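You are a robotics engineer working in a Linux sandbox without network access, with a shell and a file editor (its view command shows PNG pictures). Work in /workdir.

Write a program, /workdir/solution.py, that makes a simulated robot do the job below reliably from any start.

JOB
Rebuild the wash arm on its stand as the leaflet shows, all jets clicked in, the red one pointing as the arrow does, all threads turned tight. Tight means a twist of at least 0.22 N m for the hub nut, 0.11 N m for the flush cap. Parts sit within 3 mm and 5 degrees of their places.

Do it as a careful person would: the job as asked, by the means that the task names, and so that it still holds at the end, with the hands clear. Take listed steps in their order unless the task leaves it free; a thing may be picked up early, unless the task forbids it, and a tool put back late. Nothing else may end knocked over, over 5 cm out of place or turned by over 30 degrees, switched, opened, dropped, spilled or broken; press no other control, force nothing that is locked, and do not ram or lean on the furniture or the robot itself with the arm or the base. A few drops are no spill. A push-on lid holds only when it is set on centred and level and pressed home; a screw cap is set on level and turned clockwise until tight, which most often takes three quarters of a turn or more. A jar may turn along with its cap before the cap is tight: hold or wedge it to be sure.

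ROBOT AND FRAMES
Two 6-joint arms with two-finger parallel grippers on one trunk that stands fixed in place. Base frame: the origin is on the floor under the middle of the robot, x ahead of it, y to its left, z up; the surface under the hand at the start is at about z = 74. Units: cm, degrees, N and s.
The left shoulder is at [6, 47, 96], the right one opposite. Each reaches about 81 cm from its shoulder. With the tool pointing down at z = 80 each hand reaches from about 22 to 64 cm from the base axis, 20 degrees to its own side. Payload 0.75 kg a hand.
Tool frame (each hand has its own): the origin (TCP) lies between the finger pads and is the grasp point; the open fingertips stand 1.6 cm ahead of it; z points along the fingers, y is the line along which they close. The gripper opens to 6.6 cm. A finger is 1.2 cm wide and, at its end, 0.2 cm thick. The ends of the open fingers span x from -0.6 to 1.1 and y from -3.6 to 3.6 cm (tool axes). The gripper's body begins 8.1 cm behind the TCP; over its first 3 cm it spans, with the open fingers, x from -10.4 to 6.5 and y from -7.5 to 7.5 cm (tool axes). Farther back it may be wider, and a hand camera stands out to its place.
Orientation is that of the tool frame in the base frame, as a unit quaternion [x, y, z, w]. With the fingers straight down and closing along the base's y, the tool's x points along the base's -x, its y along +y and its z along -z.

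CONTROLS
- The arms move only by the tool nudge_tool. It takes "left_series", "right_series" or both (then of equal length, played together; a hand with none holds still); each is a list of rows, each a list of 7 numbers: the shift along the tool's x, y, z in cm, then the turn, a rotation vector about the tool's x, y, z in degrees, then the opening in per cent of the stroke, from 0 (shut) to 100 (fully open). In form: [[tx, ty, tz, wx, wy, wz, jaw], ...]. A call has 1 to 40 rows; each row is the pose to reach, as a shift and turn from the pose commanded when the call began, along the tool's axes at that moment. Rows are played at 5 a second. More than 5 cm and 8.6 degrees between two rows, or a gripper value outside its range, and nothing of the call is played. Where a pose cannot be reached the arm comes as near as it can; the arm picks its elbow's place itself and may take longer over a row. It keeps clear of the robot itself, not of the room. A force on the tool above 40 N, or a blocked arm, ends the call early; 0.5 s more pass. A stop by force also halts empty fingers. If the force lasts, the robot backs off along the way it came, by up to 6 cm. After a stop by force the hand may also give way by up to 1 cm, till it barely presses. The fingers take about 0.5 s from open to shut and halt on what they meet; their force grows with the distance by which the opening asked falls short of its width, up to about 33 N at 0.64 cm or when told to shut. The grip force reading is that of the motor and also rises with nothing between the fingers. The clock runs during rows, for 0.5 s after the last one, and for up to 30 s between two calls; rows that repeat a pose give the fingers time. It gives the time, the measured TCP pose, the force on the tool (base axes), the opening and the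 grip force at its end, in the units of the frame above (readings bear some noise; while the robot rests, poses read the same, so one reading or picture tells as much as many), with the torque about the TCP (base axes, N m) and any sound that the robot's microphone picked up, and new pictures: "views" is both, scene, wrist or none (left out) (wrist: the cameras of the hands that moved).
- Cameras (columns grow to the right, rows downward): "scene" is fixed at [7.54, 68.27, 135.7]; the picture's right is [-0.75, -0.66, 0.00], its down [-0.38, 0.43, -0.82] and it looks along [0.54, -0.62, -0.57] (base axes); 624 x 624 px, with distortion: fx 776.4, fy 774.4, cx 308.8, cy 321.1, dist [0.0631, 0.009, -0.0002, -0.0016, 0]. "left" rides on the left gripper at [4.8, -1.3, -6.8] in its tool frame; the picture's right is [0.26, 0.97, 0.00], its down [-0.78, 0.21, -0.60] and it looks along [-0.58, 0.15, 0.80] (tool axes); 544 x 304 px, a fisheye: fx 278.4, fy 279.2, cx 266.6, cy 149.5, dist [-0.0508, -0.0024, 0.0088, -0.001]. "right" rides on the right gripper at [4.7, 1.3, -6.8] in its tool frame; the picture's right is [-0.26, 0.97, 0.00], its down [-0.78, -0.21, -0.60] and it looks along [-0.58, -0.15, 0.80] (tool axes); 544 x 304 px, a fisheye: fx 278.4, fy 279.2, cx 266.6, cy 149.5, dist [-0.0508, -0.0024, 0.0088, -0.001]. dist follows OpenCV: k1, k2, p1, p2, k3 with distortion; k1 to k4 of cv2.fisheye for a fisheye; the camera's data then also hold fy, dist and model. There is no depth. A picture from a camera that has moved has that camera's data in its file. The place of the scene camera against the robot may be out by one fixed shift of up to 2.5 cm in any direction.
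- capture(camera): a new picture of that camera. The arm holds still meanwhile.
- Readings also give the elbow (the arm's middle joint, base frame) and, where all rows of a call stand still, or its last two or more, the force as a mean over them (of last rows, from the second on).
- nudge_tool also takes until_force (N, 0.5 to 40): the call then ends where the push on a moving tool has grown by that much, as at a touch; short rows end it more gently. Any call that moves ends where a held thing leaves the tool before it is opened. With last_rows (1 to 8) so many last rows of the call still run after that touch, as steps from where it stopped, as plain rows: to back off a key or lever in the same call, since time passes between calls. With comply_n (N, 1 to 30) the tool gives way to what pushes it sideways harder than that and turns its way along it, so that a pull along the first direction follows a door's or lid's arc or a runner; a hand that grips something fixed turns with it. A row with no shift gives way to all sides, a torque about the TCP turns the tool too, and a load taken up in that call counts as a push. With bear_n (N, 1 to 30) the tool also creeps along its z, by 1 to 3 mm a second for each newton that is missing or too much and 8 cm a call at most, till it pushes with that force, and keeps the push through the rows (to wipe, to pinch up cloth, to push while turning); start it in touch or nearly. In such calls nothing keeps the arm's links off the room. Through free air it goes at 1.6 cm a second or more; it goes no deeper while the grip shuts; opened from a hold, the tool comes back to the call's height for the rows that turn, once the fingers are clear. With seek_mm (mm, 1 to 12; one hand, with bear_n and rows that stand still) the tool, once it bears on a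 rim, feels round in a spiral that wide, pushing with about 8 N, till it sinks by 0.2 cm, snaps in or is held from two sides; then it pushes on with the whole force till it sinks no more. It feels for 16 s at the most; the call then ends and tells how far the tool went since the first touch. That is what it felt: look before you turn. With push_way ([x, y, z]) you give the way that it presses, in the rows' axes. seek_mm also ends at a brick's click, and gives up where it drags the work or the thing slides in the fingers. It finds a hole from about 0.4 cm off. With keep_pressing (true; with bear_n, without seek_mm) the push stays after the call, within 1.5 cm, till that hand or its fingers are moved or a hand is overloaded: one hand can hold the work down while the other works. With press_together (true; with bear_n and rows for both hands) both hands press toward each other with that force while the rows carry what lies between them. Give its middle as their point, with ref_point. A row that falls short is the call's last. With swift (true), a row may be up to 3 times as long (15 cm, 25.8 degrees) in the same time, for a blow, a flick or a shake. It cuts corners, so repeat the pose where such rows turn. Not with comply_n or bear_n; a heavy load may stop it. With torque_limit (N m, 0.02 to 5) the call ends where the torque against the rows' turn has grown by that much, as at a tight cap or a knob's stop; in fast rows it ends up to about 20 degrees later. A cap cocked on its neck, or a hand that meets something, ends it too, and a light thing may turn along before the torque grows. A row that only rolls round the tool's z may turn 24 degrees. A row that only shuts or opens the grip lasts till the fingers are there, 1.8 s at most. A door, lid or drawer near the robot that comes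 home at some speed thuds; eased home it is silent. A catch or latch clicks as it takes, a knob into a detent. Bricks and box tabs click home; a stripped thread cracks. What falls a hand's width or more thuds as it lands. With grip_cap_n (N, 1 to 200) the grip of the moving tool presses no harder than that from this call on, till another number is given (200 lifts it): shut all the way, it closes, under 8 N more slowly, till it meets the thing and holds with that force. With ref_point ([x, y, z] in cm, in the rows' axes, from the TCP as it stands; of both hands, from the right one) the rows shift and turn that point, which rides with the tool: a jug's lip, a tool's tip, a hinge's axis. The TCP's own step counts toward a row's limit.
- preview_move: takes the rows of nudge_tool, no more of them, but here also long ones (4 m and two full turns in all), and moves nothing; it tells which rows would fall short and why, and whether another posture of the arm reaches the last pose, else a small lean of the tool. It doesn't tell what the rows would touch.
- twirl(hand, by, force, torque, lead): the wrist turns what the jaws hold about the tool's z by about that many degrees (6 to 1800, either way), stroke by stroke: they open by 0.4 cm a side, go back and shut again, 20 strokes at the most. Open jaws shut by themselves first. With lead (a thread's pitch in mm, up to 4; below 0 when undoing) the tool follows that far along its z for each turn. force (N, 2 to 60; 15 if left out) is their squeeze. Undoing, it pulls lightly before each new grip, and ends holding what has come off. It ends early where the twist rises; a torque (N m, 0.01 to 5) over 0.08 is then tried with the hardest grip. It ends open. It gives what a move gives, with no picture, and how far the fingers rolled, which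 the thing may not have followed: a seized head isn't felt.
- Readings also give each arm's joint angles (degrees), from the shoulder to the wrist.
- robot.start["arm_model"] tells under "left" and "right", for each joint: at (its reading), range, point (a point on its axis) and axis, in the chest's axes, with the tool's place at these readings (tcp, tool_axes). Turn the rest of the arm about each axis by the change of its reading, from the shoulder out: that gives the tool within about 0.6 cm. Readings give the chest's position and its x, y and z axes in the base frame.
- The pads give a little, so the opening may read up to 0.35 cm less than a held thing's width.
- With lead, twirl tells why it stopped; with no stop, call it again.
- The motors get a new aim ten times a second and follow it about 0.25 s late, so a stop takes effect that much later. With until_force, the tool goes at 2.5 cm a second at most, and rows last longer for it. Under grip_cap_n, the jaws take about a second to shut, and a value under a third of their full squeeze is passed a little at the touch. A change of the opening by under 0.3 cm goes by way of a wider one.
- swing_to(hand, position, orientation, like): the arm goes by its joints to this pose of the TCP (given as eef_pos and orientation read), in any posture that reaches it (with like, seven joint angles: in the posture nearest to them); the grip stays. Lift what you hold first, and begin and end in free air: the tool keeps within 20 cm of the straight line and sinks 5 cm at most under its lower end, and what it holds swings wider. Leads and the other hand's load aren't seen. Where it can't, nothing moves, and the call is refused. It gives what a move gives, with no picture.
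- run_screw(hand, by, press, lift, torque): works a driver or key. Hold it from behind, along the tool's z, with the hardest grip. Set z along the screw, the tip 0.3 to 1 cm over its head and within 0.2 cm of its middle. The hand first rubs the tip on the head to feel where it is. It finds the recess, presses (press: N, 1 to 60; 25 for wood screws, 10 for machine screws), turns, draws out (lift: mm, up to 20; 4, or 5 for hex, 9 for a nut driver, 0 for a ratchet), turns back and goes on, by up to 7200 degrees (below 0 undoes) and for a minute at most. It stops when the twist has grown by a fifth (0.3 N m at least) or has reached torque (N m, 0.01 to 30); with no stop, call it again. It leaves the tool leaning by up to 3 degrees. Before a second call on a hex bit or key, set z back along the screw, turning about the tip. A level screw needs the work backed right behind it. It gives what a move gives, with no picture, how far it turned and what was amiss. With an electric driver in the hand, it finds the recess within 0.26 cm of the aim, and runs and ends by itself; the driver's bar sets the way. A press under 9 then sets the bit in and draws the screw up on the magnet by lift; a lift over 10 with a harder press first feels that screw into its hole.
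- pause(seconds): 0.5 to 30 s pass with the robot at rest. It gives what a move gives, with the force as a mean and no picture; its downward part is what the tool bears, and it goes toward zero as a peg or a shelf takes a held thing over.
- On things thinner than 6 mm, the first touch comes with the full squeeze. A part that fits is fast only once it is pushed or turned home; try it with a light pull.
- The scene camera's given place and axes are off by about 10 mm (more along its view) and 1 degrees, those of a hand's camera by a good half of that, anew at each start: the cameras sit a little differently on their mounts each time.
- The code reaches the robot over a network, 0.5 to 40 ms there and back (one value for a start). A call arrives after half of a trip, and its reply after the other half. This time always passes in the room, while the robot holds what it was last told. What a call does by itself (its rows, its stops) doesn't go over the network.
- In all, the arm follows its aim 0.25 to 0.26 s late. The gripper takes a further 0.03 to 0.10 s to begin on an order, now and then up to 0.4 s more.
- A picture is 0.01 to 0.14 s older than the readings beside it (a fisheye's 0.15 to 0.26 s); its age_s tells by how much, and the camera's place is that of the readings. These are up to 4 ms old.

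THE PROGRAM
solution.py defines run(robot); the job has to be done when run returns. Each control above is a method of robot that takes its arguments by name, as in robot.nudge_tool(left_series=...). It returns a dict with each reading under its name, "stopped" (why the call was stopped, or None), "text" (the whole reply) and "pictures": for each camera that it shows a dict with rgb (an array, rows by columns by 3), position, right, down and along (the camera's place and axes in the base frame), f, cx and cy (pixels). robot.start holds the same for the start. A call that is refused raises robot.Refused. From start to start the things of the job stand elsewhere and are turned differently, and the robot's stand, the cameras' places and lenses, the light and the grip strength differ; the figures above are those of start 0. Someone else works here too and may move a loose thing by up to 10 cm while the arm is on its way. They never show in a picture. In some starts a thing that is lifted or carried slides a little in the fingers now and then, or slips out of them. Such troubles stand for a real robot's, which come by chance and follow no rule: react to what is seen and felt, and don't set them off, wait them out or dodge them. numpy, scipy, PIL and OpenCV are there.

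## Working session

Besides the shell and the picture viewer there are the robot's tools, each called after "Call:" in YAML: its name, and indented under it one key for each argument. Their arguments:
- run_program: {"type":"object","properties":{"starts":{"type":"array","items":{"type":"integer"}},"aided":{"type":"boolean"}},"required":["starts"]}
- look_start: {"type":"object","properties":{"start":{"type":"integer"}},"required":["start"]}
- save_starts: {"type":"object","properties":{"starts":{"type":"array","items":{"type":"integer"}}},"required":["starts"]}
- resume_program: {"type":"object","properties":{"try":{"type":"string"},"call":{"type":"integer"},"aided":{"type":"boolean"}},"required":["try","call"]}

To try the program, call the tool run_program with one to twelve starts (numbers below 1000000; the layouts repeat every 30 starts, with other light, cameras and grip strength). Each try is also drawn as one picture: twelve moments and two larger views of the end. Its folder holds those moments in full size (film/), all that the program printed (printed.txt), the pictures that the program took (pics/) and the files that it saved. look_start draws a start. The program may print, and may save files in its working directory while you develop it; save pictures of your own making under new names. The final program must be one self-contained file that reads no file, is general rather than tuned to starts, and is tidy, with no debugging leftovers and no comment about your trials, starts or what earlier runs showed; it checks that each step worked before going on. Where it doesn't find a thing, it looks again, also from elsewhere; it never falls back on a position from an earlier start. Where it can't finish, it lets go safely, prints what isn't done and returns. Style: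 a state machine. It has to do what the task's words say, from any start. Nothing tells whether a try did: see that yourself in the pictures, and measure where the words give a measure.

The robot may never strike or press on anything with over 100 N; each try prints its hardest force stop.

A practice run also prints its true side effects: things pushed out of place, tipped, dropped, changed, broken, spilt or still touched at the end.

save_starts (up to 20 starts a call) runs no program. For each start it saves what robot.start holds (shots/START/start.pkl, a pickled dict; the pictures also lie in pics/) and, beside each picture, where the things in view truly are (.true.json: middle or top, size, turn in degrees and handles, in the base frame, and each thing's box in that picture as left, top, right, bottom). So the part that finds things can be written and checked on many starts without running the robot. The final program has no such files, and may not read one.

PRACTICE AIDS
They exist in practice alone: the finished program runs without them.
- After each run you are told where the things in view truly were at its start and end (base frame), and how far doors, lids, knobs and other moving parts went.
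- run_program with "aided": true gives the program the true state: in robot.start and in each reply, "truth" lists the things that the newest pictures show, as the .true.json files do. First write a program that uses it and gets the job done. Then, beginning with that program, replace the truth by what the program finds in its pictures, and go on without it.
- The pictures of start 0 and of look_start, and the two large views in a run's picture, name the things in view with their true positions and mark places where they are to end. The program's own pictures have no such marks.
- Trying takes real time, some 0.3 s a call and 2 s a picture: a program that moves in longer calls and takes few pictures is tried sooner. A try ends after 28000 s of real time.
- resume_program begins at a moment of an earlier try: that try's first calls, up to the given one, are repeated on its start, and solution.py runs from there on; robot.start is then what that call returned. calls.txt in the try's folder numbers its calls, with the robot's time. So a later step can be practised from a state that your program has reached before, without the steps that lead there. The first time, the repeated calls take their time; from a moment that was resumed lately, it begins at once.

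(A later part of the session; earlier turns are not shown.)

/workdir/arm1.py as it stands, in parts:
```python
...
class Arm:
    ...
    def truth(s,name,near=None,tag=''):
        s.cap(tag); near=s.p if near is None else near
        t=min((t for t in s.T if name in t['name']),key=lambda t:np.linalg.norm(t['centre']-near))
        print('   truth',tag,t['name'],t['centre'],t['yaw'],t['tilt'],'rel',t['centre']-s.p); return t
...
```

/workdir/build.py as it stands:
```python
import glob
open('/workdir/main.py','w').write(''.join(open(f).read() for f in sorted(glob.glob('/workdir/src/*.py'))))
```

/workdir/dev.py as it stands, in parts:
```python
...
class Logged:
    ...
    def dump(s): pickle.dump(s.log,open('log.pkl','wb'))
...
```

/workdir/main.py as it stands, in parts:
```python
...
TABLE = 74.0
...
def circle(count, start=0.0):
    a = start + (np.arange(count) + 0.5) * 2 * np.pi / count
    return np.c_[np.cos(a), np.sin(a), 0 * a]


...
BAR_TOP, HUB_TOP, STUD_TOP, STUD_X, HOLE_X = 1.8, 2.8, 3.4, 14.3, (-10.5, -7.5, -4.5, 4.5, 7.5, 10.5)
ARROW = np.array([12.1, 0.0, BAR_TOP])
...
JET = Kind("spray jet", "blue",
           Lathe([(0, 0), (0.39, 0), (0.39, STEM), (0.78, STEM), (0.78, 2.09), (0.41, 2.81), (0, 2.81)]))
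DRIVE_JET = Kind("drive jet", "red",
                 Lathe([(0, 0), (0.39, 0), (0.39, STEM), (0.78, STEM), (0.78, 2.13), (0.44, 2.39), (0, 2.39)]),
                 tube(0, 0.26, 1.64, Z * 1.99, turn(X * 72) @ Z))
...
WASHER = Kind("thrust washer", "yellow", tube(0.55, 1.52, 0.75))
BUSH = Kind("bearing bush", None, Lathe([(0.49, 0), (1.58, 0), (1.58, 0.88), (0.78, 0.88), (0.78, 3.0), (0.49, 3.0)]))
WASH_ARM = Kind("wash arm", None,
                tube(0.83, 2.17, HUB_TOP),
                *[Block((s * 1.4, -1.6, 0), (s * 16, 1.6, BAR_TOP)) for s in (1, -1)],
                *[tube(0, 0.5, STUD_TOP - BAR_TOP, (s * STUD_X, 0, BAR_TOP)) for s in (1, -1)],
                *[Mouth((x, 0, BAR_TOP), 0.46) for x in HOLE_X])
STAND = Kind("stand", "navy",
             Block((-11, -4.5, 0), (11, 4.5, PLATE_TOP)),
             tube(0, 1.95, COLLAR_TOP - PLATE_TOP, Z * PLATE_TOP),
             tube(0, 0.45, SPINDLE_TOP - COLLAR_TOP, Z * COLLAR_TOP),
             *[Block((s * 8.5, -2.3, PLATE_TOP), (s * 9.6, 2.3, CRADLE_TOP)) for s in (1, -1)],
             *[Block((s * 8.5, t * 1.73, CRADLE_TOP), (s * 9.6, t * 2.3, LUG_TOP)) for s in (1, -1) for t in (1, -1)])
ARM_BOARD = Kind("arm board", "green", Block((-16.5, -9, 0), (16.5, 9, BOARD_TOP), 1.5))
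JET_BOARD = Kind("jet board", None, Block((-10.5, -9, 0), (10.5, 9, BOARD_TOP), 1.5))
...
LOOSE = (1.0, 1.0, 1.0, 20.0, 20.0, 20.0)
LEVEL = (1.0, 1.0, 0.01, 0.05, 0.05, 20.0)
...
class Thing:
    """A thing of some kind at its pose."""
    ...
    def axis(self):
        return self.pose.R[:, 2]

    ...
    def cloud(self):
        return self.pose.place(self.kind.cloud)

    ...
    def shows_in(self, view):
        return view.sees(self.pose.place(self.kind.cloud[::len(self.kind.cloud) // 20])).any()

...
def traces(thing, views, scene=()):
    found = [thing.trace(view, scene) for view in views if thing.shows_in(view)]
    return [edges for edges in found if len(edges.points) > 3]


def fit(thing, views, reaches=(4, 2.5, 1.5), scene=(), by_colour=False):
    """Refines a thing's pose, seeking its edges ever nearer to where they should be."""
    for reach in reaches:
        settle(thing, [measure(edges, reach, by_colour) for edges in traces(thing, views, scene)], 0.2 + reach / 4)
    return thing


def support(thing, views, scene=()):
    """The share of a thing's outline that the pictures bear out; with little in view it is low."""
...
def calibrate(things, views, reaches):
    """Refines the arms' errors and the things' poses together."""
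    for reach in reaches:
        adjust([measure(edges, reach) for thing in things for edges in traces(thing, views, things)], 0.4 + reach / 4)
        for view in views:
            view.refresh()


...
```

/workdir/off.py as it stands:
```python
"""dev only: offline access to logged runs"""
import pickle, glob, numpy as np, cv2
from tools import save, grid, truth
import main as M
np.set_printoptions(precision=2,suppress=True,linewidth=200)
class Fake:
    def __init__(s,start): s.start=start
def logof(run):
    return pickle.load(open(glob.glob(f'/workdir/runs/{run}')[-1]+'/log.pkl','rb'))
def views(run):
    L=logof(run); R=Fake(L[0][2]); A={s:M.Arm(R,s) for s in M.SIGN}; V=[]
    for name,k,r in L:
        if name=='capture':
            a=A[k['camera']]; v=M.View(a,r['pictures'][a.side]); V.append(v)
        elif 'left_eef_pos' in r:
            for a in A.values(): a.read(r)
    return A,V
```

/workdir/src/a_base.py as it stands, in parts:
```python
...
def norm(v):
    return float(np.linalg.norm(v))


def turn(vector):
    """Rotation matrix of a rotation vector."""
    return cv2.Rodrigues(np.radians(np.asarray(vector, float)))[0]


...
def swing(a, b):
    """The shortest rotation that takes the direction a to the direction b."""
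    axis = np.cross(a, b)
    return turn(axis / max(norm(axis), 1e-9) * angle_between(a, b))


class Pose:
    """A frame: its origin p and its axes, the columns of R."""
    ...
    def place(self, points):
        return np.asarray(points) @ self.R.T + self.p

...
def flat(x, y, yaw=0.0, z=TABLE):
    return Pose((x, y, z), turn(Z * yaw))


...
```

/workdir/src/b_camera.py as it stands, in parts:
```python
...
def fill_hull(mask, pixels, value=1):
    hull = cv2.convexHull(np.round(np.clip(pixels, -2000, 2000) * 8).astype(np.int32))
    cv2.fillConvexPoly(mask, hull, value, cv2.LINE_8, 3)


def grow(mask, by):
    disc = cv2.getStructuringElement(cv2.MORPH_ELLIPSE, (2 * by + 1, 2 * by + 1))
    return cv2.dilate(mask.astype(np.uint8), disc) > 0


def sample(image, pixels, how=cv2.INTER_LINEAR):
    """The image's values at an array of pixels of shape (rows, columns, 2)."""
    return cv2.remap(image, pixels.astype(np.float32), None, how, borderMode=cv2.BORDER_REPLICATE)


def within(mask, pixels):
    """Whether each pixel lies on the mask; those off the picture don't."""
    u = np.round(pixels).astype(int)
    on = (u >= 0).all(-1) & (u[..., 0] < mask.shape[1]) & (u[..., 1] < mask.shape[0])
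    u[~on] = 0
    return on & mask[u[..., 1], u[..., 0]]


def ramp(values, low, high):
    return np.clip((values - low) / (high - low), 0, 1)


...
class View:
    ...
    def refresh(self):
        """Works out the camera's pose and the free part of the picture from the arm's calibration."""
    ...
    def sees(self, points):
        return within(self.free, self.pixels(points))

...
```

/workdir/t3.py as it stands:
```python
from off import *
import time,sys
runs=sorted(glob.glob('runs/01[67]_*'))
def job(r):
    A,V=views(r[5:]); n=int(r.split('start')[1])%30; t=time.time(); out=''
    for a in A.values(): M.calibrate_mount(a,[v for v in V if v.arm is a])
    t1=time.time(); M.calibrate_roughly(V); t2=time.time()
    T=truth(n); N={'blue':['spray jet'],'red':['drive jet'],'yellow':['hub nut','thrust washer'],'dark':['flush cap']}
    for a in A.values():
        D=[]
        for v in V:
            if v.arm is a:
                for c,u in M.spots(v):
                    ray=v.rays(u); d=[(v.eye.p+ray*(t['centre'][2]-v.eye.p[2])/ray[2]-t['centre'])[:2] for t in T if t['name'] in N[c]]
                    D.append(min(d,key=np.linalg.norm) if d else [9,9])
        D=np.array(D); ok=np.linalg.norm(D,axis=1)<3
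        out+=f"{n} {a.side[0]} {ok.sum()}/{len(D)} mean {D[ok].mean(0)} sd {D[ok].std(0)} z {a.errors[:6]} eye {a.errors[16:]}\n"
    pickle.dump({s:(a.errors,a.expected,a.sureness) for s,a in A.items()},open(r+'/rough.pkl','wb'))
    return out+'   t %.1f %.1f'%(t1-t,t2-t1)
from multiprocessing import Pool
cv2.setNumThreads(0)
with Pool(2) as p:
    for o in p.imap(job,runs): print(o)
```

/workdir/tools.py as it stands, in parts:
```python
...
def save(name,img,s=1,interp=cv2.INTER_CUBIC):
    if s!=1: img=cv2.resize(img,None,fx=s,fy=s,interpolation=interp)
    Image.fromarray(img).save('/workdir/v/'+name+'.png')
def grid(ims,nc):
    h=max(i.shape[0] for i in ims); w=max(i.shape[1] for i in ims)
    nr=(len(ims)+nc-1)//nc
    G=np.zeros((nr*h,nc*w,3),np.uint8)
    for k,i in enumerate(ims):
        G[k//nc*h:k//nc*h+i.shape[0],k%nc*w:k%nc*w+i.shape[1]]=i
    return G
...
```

```bash
cd /workdir && cat > src/f_find.py <<'EOF'


# ---------------------------------------------------------------- finding things

COUNTER = np.array([[21.0, -64.0], [83.0, 60.0]])


class Chart:
    """A grid over a part of the counter, on to which pictures are laid as seen from above."""

    def __init__(self, area, cell):
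        self.low, self.cell = area[0], cell
        self.size = tuple(int(n) for n in (area[1] - area[0]) / cell)
        self.xy = (np.stack(np.meshgrid(*map(np.arange, self.size)), -1) * cell + self.low).astype(np.float32)

    def lay(self, view, image, height):
        """The image as it lies on a level plane, and how much the view counts in each cell."""
        points = np.dstack([self.xy, np.full(self.xy.shape[:2], height, np.float32)])
        inside = (points - view.eye.p.astype(np.float32)) @ view.eye.R.astype(np.float32)
        pixels = view.lens.pixels(inside)
        steepness = (view.eye.p[2] - height) / np.linalg.norm(inside, axis=2)
        return sample(image, pixels), (within(view.free, pixels) * ramp(steepness, 0.45, 0.8)).astype(np.float32)

    def raised(self, image, view, height, other):
        """A view's map of one level plane, carried over to another."""
        scale = (view.eye.p[2] - other) / (view.eye.p[2] - height)
        foot = (view.eye.p[:2] - self.low) / self.cell
        return cv2.warpAffine(image, np.c_[np.eye(2) * scale, foot * (1 - scale)], self.size)

    def peaks(self, views, heights, respond, apart, least, count):
        """The places in space where the views agree best that there is what respond looks for."""
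        level, sums = float(np.mean(heights)), np.zeros((len(heights), *self.xy.shape[:2], 2), np.float32)
        for view in views:
            response = np.dstack(respond(view, level)).astype(np.float32)
            sums += [self.raised(response, view, level, height) for height in heights]
        scores = sums[..., 0] / (sums[..., 1] + 0.5)
        best = scores.max(0)
        cells = np.argwhere((best == ndimage.maximum_filter(best, int(2 * apart / self.cell))) & (best > least))
        cells = sorted(map(tuple, cells), key=lambda cell: -best[cell])[:count]
        return [np.r_[self.xy[cell], heights[scores[:, cell[0], cell[1]].argmax()]] for cell in cells]

    def grain(self, view, height):
        """The direction of the edges in a view, as a unit vector at twice their angle, and its weight."""
        image, weight = self.lay(view, view.rgb, height)
        image = cv2.GaussianBlur(np.sqrt(image), (0, 0), 0.7)
        gx, gy = cv2.Sobel(image, -1, 1, 0), cv2.Sobel(image, -1, 0, 1)
        scale = weight / ((gx * gx + gy * gy).sum(2) + 6.0)
        return (gx * gx - gy * gy).sum(2) * scale, 2 * (gx * gy).sum(2) * scale, weight

    def stencil(self, reach):
        steps = np.arange(-int(reach / self.cell), int(reach / self.cell) + 1) * self.cell
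        return np.meshgrid(steps, steps)

    def rings(self, *radii):
        """Looks for level circles of these radii round one centre."""
        x, y = self.stencil(max(radii) + 0.4)
        r = np.hypot(x, y) + 1e-9
        band = sum(np.exp(-0.5 * ((r - radius) / 0.09) ** 2) / radius for radius in radii)
        stencils = [band / band.sum() * factor for factor in ((x * x - y * y) / r ** 2, 2 * x * y / r ** 2, 1)]

        def respond(view, height):
            a, b, weight = (cv2.filter2D(image, -1, s) for image, s in zip(self.grain(view, height), stencils))
            return a + b, weight
        return respond

    def patch(self, kind):
        """Looks for a patch of a part's colour."""
        def respond(view, height):
            mask, weight = self.lay(view, view.mask(kind.colour), height)
            near, far = ([cv2.GaussianBlur(image, (0, 0), size / self.cell) for image in (mask * weight, weight)]
                         for size in (0.35 + 0.3 * kind.radius, 1.0 + kind.radius))
            return near[0] - far[0] * near[1] / (far[1] + 0.01), near[1]
        return respond


def around(point, reach):
    return np.clip([point[:2] - reach, point[:2] + reach], *COUNTER)


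def overlap(thing, views):
    """How well a part's silhouette covers the patch of its colour, from 0 to 1."""
    both, either = 0.0, 60.0
    for view in views:
        if thing.shows_in(view):
            hulls = [view.pixels(thing.pose.place(hull)) for shape in thing.kind.shapes for hull in shape.hulls]
            scale = view.lens.f[0] / norm(thing.middle - view.eye.p)
            low = np.maximum(np.vstack(hulls).min(0) - scale, 0).astype(int)
            high = (np.vstack(hulls).max(0) + scale).astype(int)
            mask, free = (image[low[1]:high[1], low[0]:high[0]] for image in (view.mask(thing.kind.colour), view.free))
            shape = np.zeros(mask.shape, np.uint8)
            for hull in hulls:
                fill_hull(shape, hull - low)
            both += (mask * shape * free).sum() * 150 / scale ** 2
            either += (np.maximum(mask * grow(shape, int(0.6 * scale)), shape) * free).sum() * 150 / scale ** 2
    return both / either


def placed(kind, point, local, R, spread=LOOSE):
    """A thing with its own point local at the given point."""
    return Thing(kind, Pose(point - R @ local, R), spread)


def best_of(things, score, count=1):
    for thing in things:
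        thing.score = score(thing)
    return sorted(things, key=lambda thing: -thing.score)[:count]


def part_at(kind, middle, views, scene):
    """The pose of a coloured part that explains the pictures best: upright, upside down or lying."""
    axes = [Z] + [-Z] * (kind in (JET, DRIVE_JET)) + list(circle(8)) * (kind is not WASHER)
    spins = np.arange(0, 360, 45 if kind is DRIVE_JET else 360)
    tries = [placed(kind, middle, kind.middle, turn(X * 180) @ turn(Z * spin) if axis[2] < 0 else
                    swing(Z, axis) @ turn(Z * spin)) for axis in axes for spin in spins]
    tries = best_of(tries, lambda thing: overlap(thing, views) + 0.2 * (thing.axis[2] > 0.9) * (len(spins) == 1),
                    12 if kind is DRIVE_JET else 6)
    for thing in tries:
        fit(thing, views, (7, 4, 2.5), scene, by_colour=True)
    tries = [fit(thing, views, (2.5, 1.5), scene) for thing in best_of(tries, lambda t: overlap(t, views), 4)]
    return best_of(tries, lambda thing: (overlap(thing, views) + support(thing, views, scene)) / 2)[0]


def find_parts(kind, views, area, scene, count):
    chart = Chart(area, 0.2)
    middles = chart.peaks(views, TABLE + np.arange(0.4, 3.3, 0.4), chart.patch(kind), 1.1 * kind.radius, 0.2, count + 2)
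    return [part_at(kind, middle, views, scene) for middle in middles]


def find_bushes(views, area, scene):
    chart, found = Chart(area, 0.12), []
    for radii, z in (((0.49, 0.78), 3.0), ((1.58,), 0.88)):
        local = Z * z
        for point in chart.peaks(views, TABLE + z + np.array([0, 0.4, 0.8]), chart.rings(*radii), 1.5, 0.2, 12):
            if all(thing.kind in (ARM_BOARD, JET_BOARD) or cKDTree(thing.cloud[:, :2]).query(point[:2])[0] > 1.0
                   for thing in scene):
                leans = [np.eye(3)] + [turn(22 * axis) for axis in circle(8)]
                found += best_of([placed(BUSH, point, local, R) for R in leans], lambda t: support(t, views, scene), 2)
    return [fit(thing, views, (5, 3, 2, 1.5), scene) for thing in best_of(found, lambda thing: thing.score, 8)]


def find_wash_arms(views, area, scene):
    chart, found = Chart(area, 0.15), []
    for hub in chart.peaks(views, TABLE + np.arange(2.8, 5.7, 0.4), chart.rings(0.83, 2.17), 2.0, 0.15, 4):
        poses = [placed(WASH_ARM, hub, Z * HUB_TOP, turn(Z * yaw) @ turn(Y * pitch)).pose
                 for yaw in np.arange(0, 360, 1.5) for pitch in (-6, -3, 0, 3, 6)]
        arrows = np.array([pose.place(ARROW) for pose in poses])[:, None] + np.r_[circle(6) * 0.25, [0 * Z]]
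        redness = sum(sample(view.mask("red"), view.pixels(arrows)) * view.sees(arrows) for view in views).mean(1)
        if redness.max() > 0.15:
            pose = poses[redness.argmax()]
            found += [fit(placed(WASH_ARM, hub, Z * HUB_TOP, pose.R @ turn(X * roll)), views, (6, 4, 2.5, 1.5), scene)
                      for roll in (-10, 0, 10)]
    return found


def find_slabs(kind, views, area, scene):
    """Finds the stand or a board by the rectangle of its top face."""
    chart, (length, width, top) = Chart(area, 0.3), kind.shapes[0].corners[1]
    if kind.colour:
        laid = [chart.lay(view, view.mask(kind.colour), TABLE + top) for view in views]
        laid = [((2 * mask - 1) * weight, weight) for mask, weight in laid]
    else:
        laid = [chart.grain(view, TABLE + top) for view in views]
    *maps, weight = np.sum(laid, 0)
    maps = [image / (weight + 0.5) for image in maps]
    x, y = chart.stencil(math.hypot(length, width) + 2)
    results = []
    for yaw in np.arange(0, 180, 3.0):
        c, s = math.cos(math.radians(yaw)), math.sin(math.radians(yaw))
        u, v = abs(x * c + y * s) - length, abs(y * c - x * s) - width
        beyond = np.maximum(u, v)
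        if kind.colour:
            stencils = [(beyond < 0) * 1.0 - 0.5 * ((beyond > 0) & (beyond < 2))]
        else:
            band = np.exp(-0.5 * (beyond / 0.35) ** 2) * np.sign(u - v)
            stencils = [band * (c * c - s * s), band * 2 * c * s]
        score = sum(cv2.filter2D(image, -1, k, borderType=cv2.BORDER_CONSTANT) for image, k in zip(maps, stencils))
        results.append((score.max(), *chart.xy.reshape(-1, 2)[score.argmax()], yaw))
    _, x, y, yaw = max(results)
    return [fit(Thing(kind, flat(x, y, yaw + half), LEVEL), views, (6, 4, 2.5), scene)
            for half in ((0,) if kind is STAND else (0, 180))]


def find(kind, views, area=COUNTER, scene=(), count=1):
    """Up to count things of a kind that the views show within an area, apart from those of the scene."""
    if kind in (STAND, ARM_BOARD, JET_BOARD):
        found = find_slabs(kind, views, area, scene)
    elif kind is WASH_ARM:
        found = find_wash_arms(views, area, scene)
    elif kind is BUSH:
        found = find_bushes(views, area, scene)
    else:
        return best_of(find_parts(kind, views, area, scene, count), lambda thing: thing.score, 9)
    return best_of(found, lambda thing: support(thing, views, scene), 3)
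EOF
python3 build.py; cat >> off.py <<'EOF'
def loaded(run,name='rough'):
    A,V=views(run); C=pickle.load(open(glob.glob(f'/workdir/runs/{run}')[-1]+f'/{name}.pkl','rb'))
    for s,a in A.items(): a.errors,a.expected,a.sureness=C[s]
    for v in V: v.refresh()
    T=[M.Thing(KINDS[k],M.Pose(p,R),M.LEVEL if k in('stand','arm board','jet board') else M.LOOSE) for k,p,R in C.get('things',[])]
    return A,V,T
KINDS={k.name:k for k in (M.JET,M.DRIVE_JET,M.CAP,M.NUT,M.WASHER,M.BUSH,M.WASH_ARM,M.STAND,M.ARM_BOARD,M.JET_BOARD)}
TN={'stand':'service stand'}
def store(run,name,A,T):
    C={s:(a.errors,a.expected,a.sureness) for s,a in A.items()}; C['things']=[(t.kind.name,t.pose.p,t.pose.R) for t in T]
    pickle.dump(C,open(glob.glob(f'/workdir/runs/{run}')[-1]+f'/{name}.pkl','wb'))
def versus(t,n):
    L=[x for x in truth(n) if x['name']==TN.get(t.kind.name,t.kind.name)]
    if not L: return None,None
    x=min(L,key=lambda x:np.linalg.norm(x['centre']-t.middle)); return t.middle-x['centre'],x
def drawn(v,T,s=2,gam=.8):
    im=cv2.resize((255*(v.rgb/255.)**gam).astype(np.uint8),None,fx=s,fy=s,interpolation=cv2.INTER_CUBIC)
    for t in T:
        for e in M.traces(t,[v],T):
            for a,w in zip(e.pixels,e.weights): cv2.circle(im,tuple(np.round(((a+.5)*s-.5)*8).astype(int)),7,(255,0,255) if w==1 else (0,255,255),-1,cv2.LINE_AA,3)
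    return im
def crop(v,T,t,half=40,size=320):
    s=max(2,int(round(size/2/half))); im=drawn(v,T,s); m=v.pixels(t.middle if hasattr(t,'middle') else t); im=cv2.copyMakeBorder(im,*[half*s]*4,cv2.BORDER_CONSTANT); x,y=np.clip(m*s,0,[544*s,304*s]).astype(int)
    return cv2.resize(im[y:y+2*half*s,x:x+2*half*s],(size,size))
SURVEYS=[r.split('/')[-1] for r in sorted(glob.glob('/workdir/runs/01[67]_*'))]
def lay(r): return int(r.split('start')[1])%30
def pool(job,items):
    from multiprocessing import Pool
    cv2.setNumThreads(0)
    with Pool(2) as p:
        for o in p.imap(job,items): print(o,flush=True)
EOF
cat > t4.py <<'EOF'
from off import *
import time,sys
def job(r):
    A,V,_=loaded(r); n=lay(r); out=str(n); T=[]
    def go(kind,vs,count=1):
        nonlocal out
        t=time.time(); F=M.find(kind,vs,scene=T,count=count); out+='\n %s %.1fs '%(kind.name,time.time()-t)
        for k,f in enumerate(F[:count+1]):
            d,x=versus(f,n); out+=' | %.2f'%f.score+(' far' if d is None or np.linalg.norm(d)>3 else ' %s t%d/%d'%(d.round(1),f.pose.tilt,x['tilt']))
        T.extend(F[:count])
    L=V[:12];R=V[12:]
    go(M.STAND,V); go(M.ARM_BOARD,L)
    t=time.time(); M.calibrate(T,V,(8,5,3)); out+=' cal %.1f'%(time.time()-t)
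    go(M.WASH_ARM,L); go(M.JET_BOARD,R); go(M.JET,R,5); go(M.DRIVE_JET,R); go(M.CAP,R,2); go(M.NUT,L); go(M.WASHER,L); go(M.BUSH,L)
    t=time.time(); M.calibrate(T,V,(3,2,1.5)); out+='\n cal %.1f'%(time.time()-t)+' '.join('%.2f'%M.support(t,V,T) for t in T)
    store(r,'fine',A,T); return out
pool(job,SURVEYS[:4])
EOF
export OMP_NUM_THREADS=1 OPENBLAS_NUM_THREADS=1; time python3 t4.py
```

```text
1
 stand 0.5s  | 0.50 [ 0.7 -0.1 -0.1] t0/0
 arm board 0.4s  | 0.41 [ 0.9  0.2 -0.3] t0/0 | 0.39 [ 0.9  0.2 -0.3] t0/0 cal 0.6
 wash arm 1.7s  | 0.69 [0.3 0.3 0.1] t3/4 | 0.69 [0.3 0.3 0.1] t3/4
 jet board 0.6s  | 0.64 [ 0.6  0.1 -0.5] t0/0 | 0.64 [ 0.6  0.1 -0.5] t0/0
 spray jet 1.2s  | 0.75 [ 0.5 -0.   0.1] t87/90 | 0.70 [0.7 0.1 0.1] t53/56 | 0.68 [0.4 0.  0.1] t1/0 | 0.67 [ 0.5 -0.   0.2] t0/0 | 0.66 [0.6 0.1 0.2] t3/0
 drive jet 1.1s  | 0.73 [ 1.1 -0.2  0.2] t1/0 | 0.39 far
 flush cap 1.2s  | 0.80 [ 0.5 -0.1  0.2] t0/0 | 0.74 [0.7 0.1 0.2] t89/90 | 0.49 far
 hub nut 0.8s  | 0.83 [ 0.5  0.3 -0. ] t17/17 | 0.65 far
 thrust washer 0.4s  | 0.78 [0.3 0.4 0. ] t1/0 | 0.44 far
 bearing bush 4.3s  | 0.71 [0.3 0.3 0. ] t0/0 | 0.71 [0.3 0.3 0. ] t0/0
 cal 1.20.62 0.74 0.69 0.72 0.81 0.64 0.81 0.74 0.76 0.62 0.79 0.71 0.71 0.77 0.71
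7
 stand 0.5s  | 0.46 [-0.5  1.   0. ] t0/0
 arm board 0.4s  | 0.37 far | 0.36 far cal 0.6
 wash arm 1.6s  | 0.49 [0.3 0.8 0. ] t1/2 | 0.49 [0.3 0.8 0. ] t1/2
 jet board 0.6s  | 0.67 [ 0.7  0.5 -0.5] t0/0 | 0.67 [ 0.7  0.5 -0.5] t0/0
 spray jet 1.2s  | 0.71 [0.6 0.7 0.1] t1/0 | 0.71 [0.5 0.4 0.1] t86/90 | 0.68 [0.9 0.6 0.2] t5/0 | 0.68 [0.7 0.4 0.2] t2/0 | 0.66 [0.8 0.3 0.1] t2/0
 drive jet 1.1s  | 0.77 [0.3 0.8 0.1] t1/0 | 0.40 far
 flush cap 1.3s  | 0.86 [0.5 0.8 0. ] t0/0 | 0.78 [0.7 0.2 0. ] t1/0 | 0.46 far
 hub nut 0.8s  | 0.81 [-0.2  0.7 -0. ] t0/0 | 0.49 far
 thrust washer 0.5s  | 0.69 [-0.1  0.8  0.3] t11/0 | 0.60 far
 bearing bush 4.2s  | 0.69 [-0.1  0.6  0.1] t0/0 | 0.68 [-0.1  0.6  0.1] t0/0
 cal 1.30.64 0.64 0.60 0.68 0.72 0.69 0.66 0.70 0.61 0.68 0.77 0.77 0.77 0.52 0.67
8
 stand 0.5s  | 0.49 [ 0.2 -0.4  0.1] t0/0
 arm board 0.4s  | 0.49 [ 0.2 -0.7 -0.3] t0/0 | 0.49 [ 0.2 -0.7 -0.3] t0/0 cal 0.6
 wash arm 2.0s  | 0.59 [ 0.5 -0.5  0. ] t1/2 | 0.58 [ 0.5 -0.5  0. ] t2/2
 jet board 0.6s  | 0.74 [ 0.1 -0.8 -0.5] t0/0 | 0.74 [ 0.1 -0.8 -0.5] t0/0
 spray jet 1.3s  | 0.77 [ 0.3 -0.7 -0. ] t92/90 | 0.75 [ 0.2 -0.9  0. ] t1/0 | 0.70 [-0.  -0.7  0.2] t3/0 | 0.70 [-0.  -0.8  0.2] t3/0 | 0.69 [ 0.1 -0.8  0.1] t4/0
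 drive jet 1.2s  | 0.80 [-0.2 -0.9  0. ] t2/0 | 0.43 far
 flush cap 1.4s  | 0.84 [ 0.1 -0.6  0.2] t1/0 | 0.80 [ 0.3 -0.7  0. ] t2/0 | 0.40 far
 hub nut 0.9s  | 0.81 [ 0.6 -0.5  0.1] t0/0 | 0.53 far
 thrust washer 0.5s  | 0.75 [ 0.7 -0.4  0.1] t15/17 | 0.73 far
 bearing bush 4.4s  | 0.63 [ 0.8 -0.4  0.1] t17/19 | 0.62 [ 0.7 -0.4  0.1] t18/19
 cal 1.30.66 0.67 0.65 0.73 0.79 0.74 0.72 0.65 0.77 0.76 0.81 0.80 0.69 0.70 0.63
9
 stand 0.5s  | 0.44 [-1.   0.2 -0.1] t0/0
 arm board 0.4s  | 0.31 [-1.1 -0.2 -0.3] t0/0 | 0.31 [-1.1 -0.2 -0.3] t0/0 cal 0.7
 wash arm 1.8s  | 0.68 [-0.2  0.   0. ] t3/4 | 0.57 [-0.3 -0.   0. ] t5/4
 jet board 0.6s  | 0.62 [-0.5 -0.4 -0.5] t0/0 | 0.62 [-0.5 -0.4 -0.5] t0/0
 spray jet 1.4s  | 0.70 [-0.6 -0.4  0.2] t89/90 | 0.70 [-0.6 -0.4  0.2] t89/90 | 0.69 [-0.6 -0.4  0.3] t2/0 | 0.68 [-0.5 -0.3  0.3] t1/0 | 0.65 [-0.4 -0.3  0.2] t0/0 | 0.62 [-0.4 -0.3  0.3] t174/0
 drive jet 1.5s  | 0.76 [-0.8 -0.6  0.2] t3/0 | 0.39 far
 flush cap 1.4s  | 0.81 [-0.5 -0.3  0.2] t0/0 | 0.72 [-0.5 -0.1  0.1] t0/0 | 0.32 far
 hub nut 1.0s  | 0.83 [-0.2 -0.   0.1] t2/0 | 0.45 far
 thrust washer 0.5s  | 0.67 [-0.2 -0.   0.2] t4/0 | 0.66 far
 bearing bush 4.4s  | 0.68 [-0.3 -0.   0.1] t0/0 | 0.68 [-0.3 -0.   0.1] t0/0
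 cal 1.40.65 0.73 0.69 0.67 0.68 0.68 0.72 0.78 0.74 0.72 0.78 0.80 0.74 0.70 0.67
real	0m30.482s
user	0m58.692s
sys	0m0.901s
```

```bash
cd /workdir; export OMP_NUM_THREADS=1 OPENBLAS_NUM_THREADS=1; sed -i 's/SURVEYS\[:4\]/SURVEYS[4:]/' t4.py; python3 t4.py | cut -c1-200 | grep -v "^ \(stand\|cal\|arm b\|jet b\)"; cat > t5.py <<'EOF'
from off import *
ims=[]
for r,name,z in (('016_start31','jet board',75.7),('016_start38','jet board',75.7),('016_start38','arm board',75.2),('016_start37','arm board',75.2)):
    A,V,T=loaded(r,'fine'); t=[t for t in T if t.kind.name==name][0]; print(t.pose.yaw)
    hx=17 if name=='arm board' else 11; x,y=np.meshgrid(np.arange(-hx,hx,.05),np.arange(-10,10,.05)); P=t.pose.place(np.dstack([x,y,x*0+z-74]))
    S=np.zeros(x.shape+(3,));W=np.zeros(x.shape)+1e-9
    for v in V:
        u=v.pixels(P); w=M.within(v.free,u)*((v.eye.p[2]-z)/np.linalg.norm(P-v.eye.p,axis=2))**12; S+=M.sample(v.rgb,u)*w[...,None]; W+=w
    im=(S/W[...,None]).astype(np.uint8); im[::40,::4]=0; im[::4,hx*20%40::40]=0; im[200,::2]=255; im[::2,hx*20]=255; ims.append(im)
save('a',grid(ims,2))
EOF
python3 t5.py
```

```text
12
 wash arm 1.6s  | 0.66 [-0.3 -0.1  0.1] t1/0 | 0.66 [-0.3 -0.1  0.1] t2/0
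 spray jet 1.4s  | 0.69 [-0.4 -0.4  0.1] t0/0 | 0.67 [-0.6 -0.3  0.2] t4/0 | 0.66 [-0.4 -0.4  0.1] t1/0 | 0.65 [-0.5 -0.2  0.2] t1/0 | 0.64 [-0.5 -0.3  0.1] t3/0
 drive jet 1.1s  | 0.76 [-0.5  0.1  0.1] t0/0 | 0.38 far
 flush cap 1.3s  | 0.84 [-0.3 -0.4  0.1] t0/0 | 0.80 [-0.5 -0.4  0.1] t88/90 | 0.41 far
 hub nut 0.9s  | 0.83 [-0.3 -0.   0.1] t0/0 | 0.51 far
 thrust washer 0.5s  | 0.70 [-0.2 -0.   0.1] t24/26 | 0.51 far
 bearing bush 4.2s  | 0.73 [-0.3 -0.   0.1] t0/0 | 0.73 [-0.3 -0.   0.1] t0/0
13
 wash arm 1.6s  | 0.53 [-0.2  1.   0.1] t3/4 | 0.48 [-0.2  0.9  0.1] t5/4
 spray jet 1.4s  | 0.72 [0.3 0.5 0.2] t2/0 | 0.67 [-0.1  0.5  0.1] t4/0 | 0.61 [-0.1  0.5  0.1] t9/0 | 0.61 [0.2 0.4 0.1] t5/0 | 0.57 [-0.   0.3  0.3] t173/0
 drive jet 1.2s  | 0.70 [0.4 0.7 0.2] t170/168 | 0.45 far
 flush cap 1.5s  | 0.85 [0.  0.3 0.1] t0/0 | 0.82 [0.  0.5 0.1] t1/0 | 0.49 far
 hub nut 0.9s  | 0.80 [-0.4  0.7  0. ] t3/0 | 0.60 far
 thrust washer 0.5s  | 0.65 [-0.3  0.9  0.2] t8/0 | 0.64 far
 bearing bush 4.3s  | 0.65 [-0.4  0.6 -0.1] t29/29 | 0.65 [-0.4  0.6 -0. ] t29/29
16
 wash arm 1.6s  | 0.62 [-0.2 -0.1  0. ] t0/0 | 0.62 [-0.2 -0.1  0. ] t0/0
 spray jet 1.3s  | 0.72 [-0.5 -0.5  0.1] t88/90 | 0.70 [-0.4 -0.5  0.2] t2/0 | 0.70 [-0.4 -0.5  0.2] t1/0 | 0.68 [-0.4 -0.4  0.1] t0/0 | 0.63 [-0.3 -0.6  0.2] t1/0
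 drive jet 1.0s  | 0.78 [-0.6 -0.7  0.1] t1/0 | 0.37 far
 flush cap 1.4s  | 0.86 [-0.3 -0.4  0.1] t1/0 | 0.84 [-0.3 -0.5  0. ] t0/0 | 0.44 far
 hub nut 1.0s  | 0.80 [-0.3 -0.2  0.1] t2/0 | 0.45 far
 thrust washer 0.5s  | 0.69 far | 0.65 [-0.3 -0.1  0.1] t28/31
 bearing bush 4.1s  | 0.69 [-0.2 -0.1  0. ] t0/0 | 0.69 [-0.2 -0.1  0.1] t0/0
17
 wash arm 2.0s  | 0.69 [0.1 0.5 0.1] t4/4 | 0.69 [0.1 0.5 0.1] t4/4
 spray jet 1.3s  | 0.69 [0.6 0.2 0.2] t66/70 | 0.67 [0.6 0.4 0.2] t4/0 | 0.66 [0.5 0.4 0.2] t2/0 | 0.62 [0.7 0.1 0.3] t5/0 | 0.59 [0.6 0.4 0.4] t172/0
 drive jet 1.4s  | 0.77 [0.9 0.7 0.3] t5/0 | 0.33 far
 flush cap 1.3s  | 0.80 [0.5 0.5 0.2] t3/0 | 0.77 [0.5 0.2 0.1] t1/0 | 0.49 far
 hub nut 0.9s  | 0.83 [0.1 0.7 0.1] t1/0 | 0.67 far
 thrust washer 0.5s  | 0.77 [0.  0.5 0.1] t1/0 | 0.65 far
 bearing bush 4.3s  | 0.73 [0.3 0.6 0.1] t0/0 | 0.73 [0.3 0.6 0.1] t0/0
19
 wash arm 1.7s  | 0.35 [-0.1  0.4 -0. ] t12/11 | 0.32 [-0.1  0.4  0. ] t7/11
 spray jet 1.2s  | 0.66 [-0.2 -0.1  0.2] t1/0 | 0.65 [-0.2 -0.1  0.2] t1/0 | 0.61 [-0.1 -0.1  0.2] t89/90 | 0.58 [-0.1  0.   0.1] t46/0 | 0.46 [-0.2 -0.3  0.1] t61/0
 drive jet 1.2s  | 0.73 [-0.5 -0.1  0.2] t1/0 | 0.37 far
 flush cap 1.3s  | 0.81 [-0.2 -0.   0.2] t25/26 | 0.77 [-0.1 -0.1  0.2] t2/0 | 0.45 far
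 hub nut 0.8s  | 0.45 [0.2 0.7 0.6] t88/0 | 0.43 far
 thrust washer 0.5s  | 0.50 [-0.6  0.1 -1.2] t3/0 | 0.39 far
 bearing bush 3.9s  | 0.35 far | 0.32 far
22
 wash arm 1.6s  | 0.59 [ 0.5 -0.2  0.1] t1/0 | 0.59 [ 0.5 -0.2  0.1] t2/0
 spray jet 1.2s  | 0.70 [-0.  -0.4  0.1] t1/0 | 0.70 [-0.1 -0.4  0.2] t1/0 | 0.69 [-0.2 -0.6  0.2] t2/0 | 0.68 [ 0.  -0.3  0.1] t0/0 | 0.65 [-0.3 -0.5  0.2] t3/0
 drive jet 1.3s  | 0.82 [-0.3 -0.7  0.2] t88/90 | 0.38 far
 flush cap 1.2s  | 0.86 [-0.  -0.3  0.1] t0/0 | 0.81 [ 0.1 -0.8  0.1] t2/0 | 0.50 far
 hub nut 0.9s  | 0.81 [ 0.7 -0.3  0.1] t21/22 | 0.48 far
 thrust washer 0.5s  | 0.79 [0.6 0.  0.1] t2/0 | 0.68 far
 bearing bush 4.1s  | 0.71 [ 0.6 -0.3  0.1] t1/0 | 0.71 [ 0.6 -0.3  0.1] t1/0
23
 wash arm 2.0s  | 0.66 [-0.2  0.1  0. ] t0/0 | 0.65 [-0.2  0.1  0. ] t1/0
 spray jet 1.2s  | 0.67 [-0.2 -0.2  0.1] t0/0 | 0.66 [-0.1 -0.2  0.1] t1/0 | 0.66 [-0.1 -0.4 -0.4] t57/90 | 0.65 [-0.2 -0.2  0.2] t2/0 | 0.64 [-0.1 -0.3  0.1] t6/0
 drive jet 1.3s  | 0.79 [-0.3  0.1  0.1] t1/0 | 0.34 far
 flush cap 1.2s  | 0.84 [-0.1 -0.1  0. ] t1/0 | 0.80 [-0.2 -0.3  0. ] t1/0 | 0.46 far
 hub nut 0.9s  | 0.78 [-0.3  0.   0. ] t2/0 | 0.44 far
 thrust washer 0.5s  | 0.68 [-0.2  0.   0.1] t3/0 | 0.59 far
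 bearing bush 4.4s  | 0.72 [-0.2  0.   0. ] t0/0 | 0.72 [-0.2  0.   0. ] t0/0
28
 wash arm 1.6s  | 0.64 [-0.3 -0.2  0.1] t0/0 | 0.64 [-0.3 -0.2  0. ] t1/0
 spray jet 1.3s  | 0.70 [-0.6 -0.6  0. ] t91/90 | 0.66 [-0.7 -0.7  0. ] t2/0 | 0.64 [-0.4 -0.4  0.1] t2/0 | 0.63 [-0.6 -0.7  0.1] t4/0 | 0.58 [-0.5 -0.5  0.1] t0/0
 drive jet 1.4s  | 0.75 [-0.7 -1.   0. ] t89/90 | 0.39 far
 flush cap 1.4s  | 0.85 [-0.4 -0.3  0.1] t1/0 | 0.80 [-0.6 -0.4 -0. ] t0/0 | 0.44 far
 hub nut 0.9s  | 0.80 [-0.2 -0.2  0.1] t1/0 | 0.47 far
 thrust washer 0.5s  | 0.74 [-0.1 -0.2  0.1] t21/22 | 0.64 far
 bearing bush 4.6s  | 0.67 [-0.1 -0.3  0. ] t1/0 | 0.67 [-0.1 -0.3  0. ] t1/0
0.26888771789744503
-0.5302425270734865
179.45128494311078
0.8198705372071163
```

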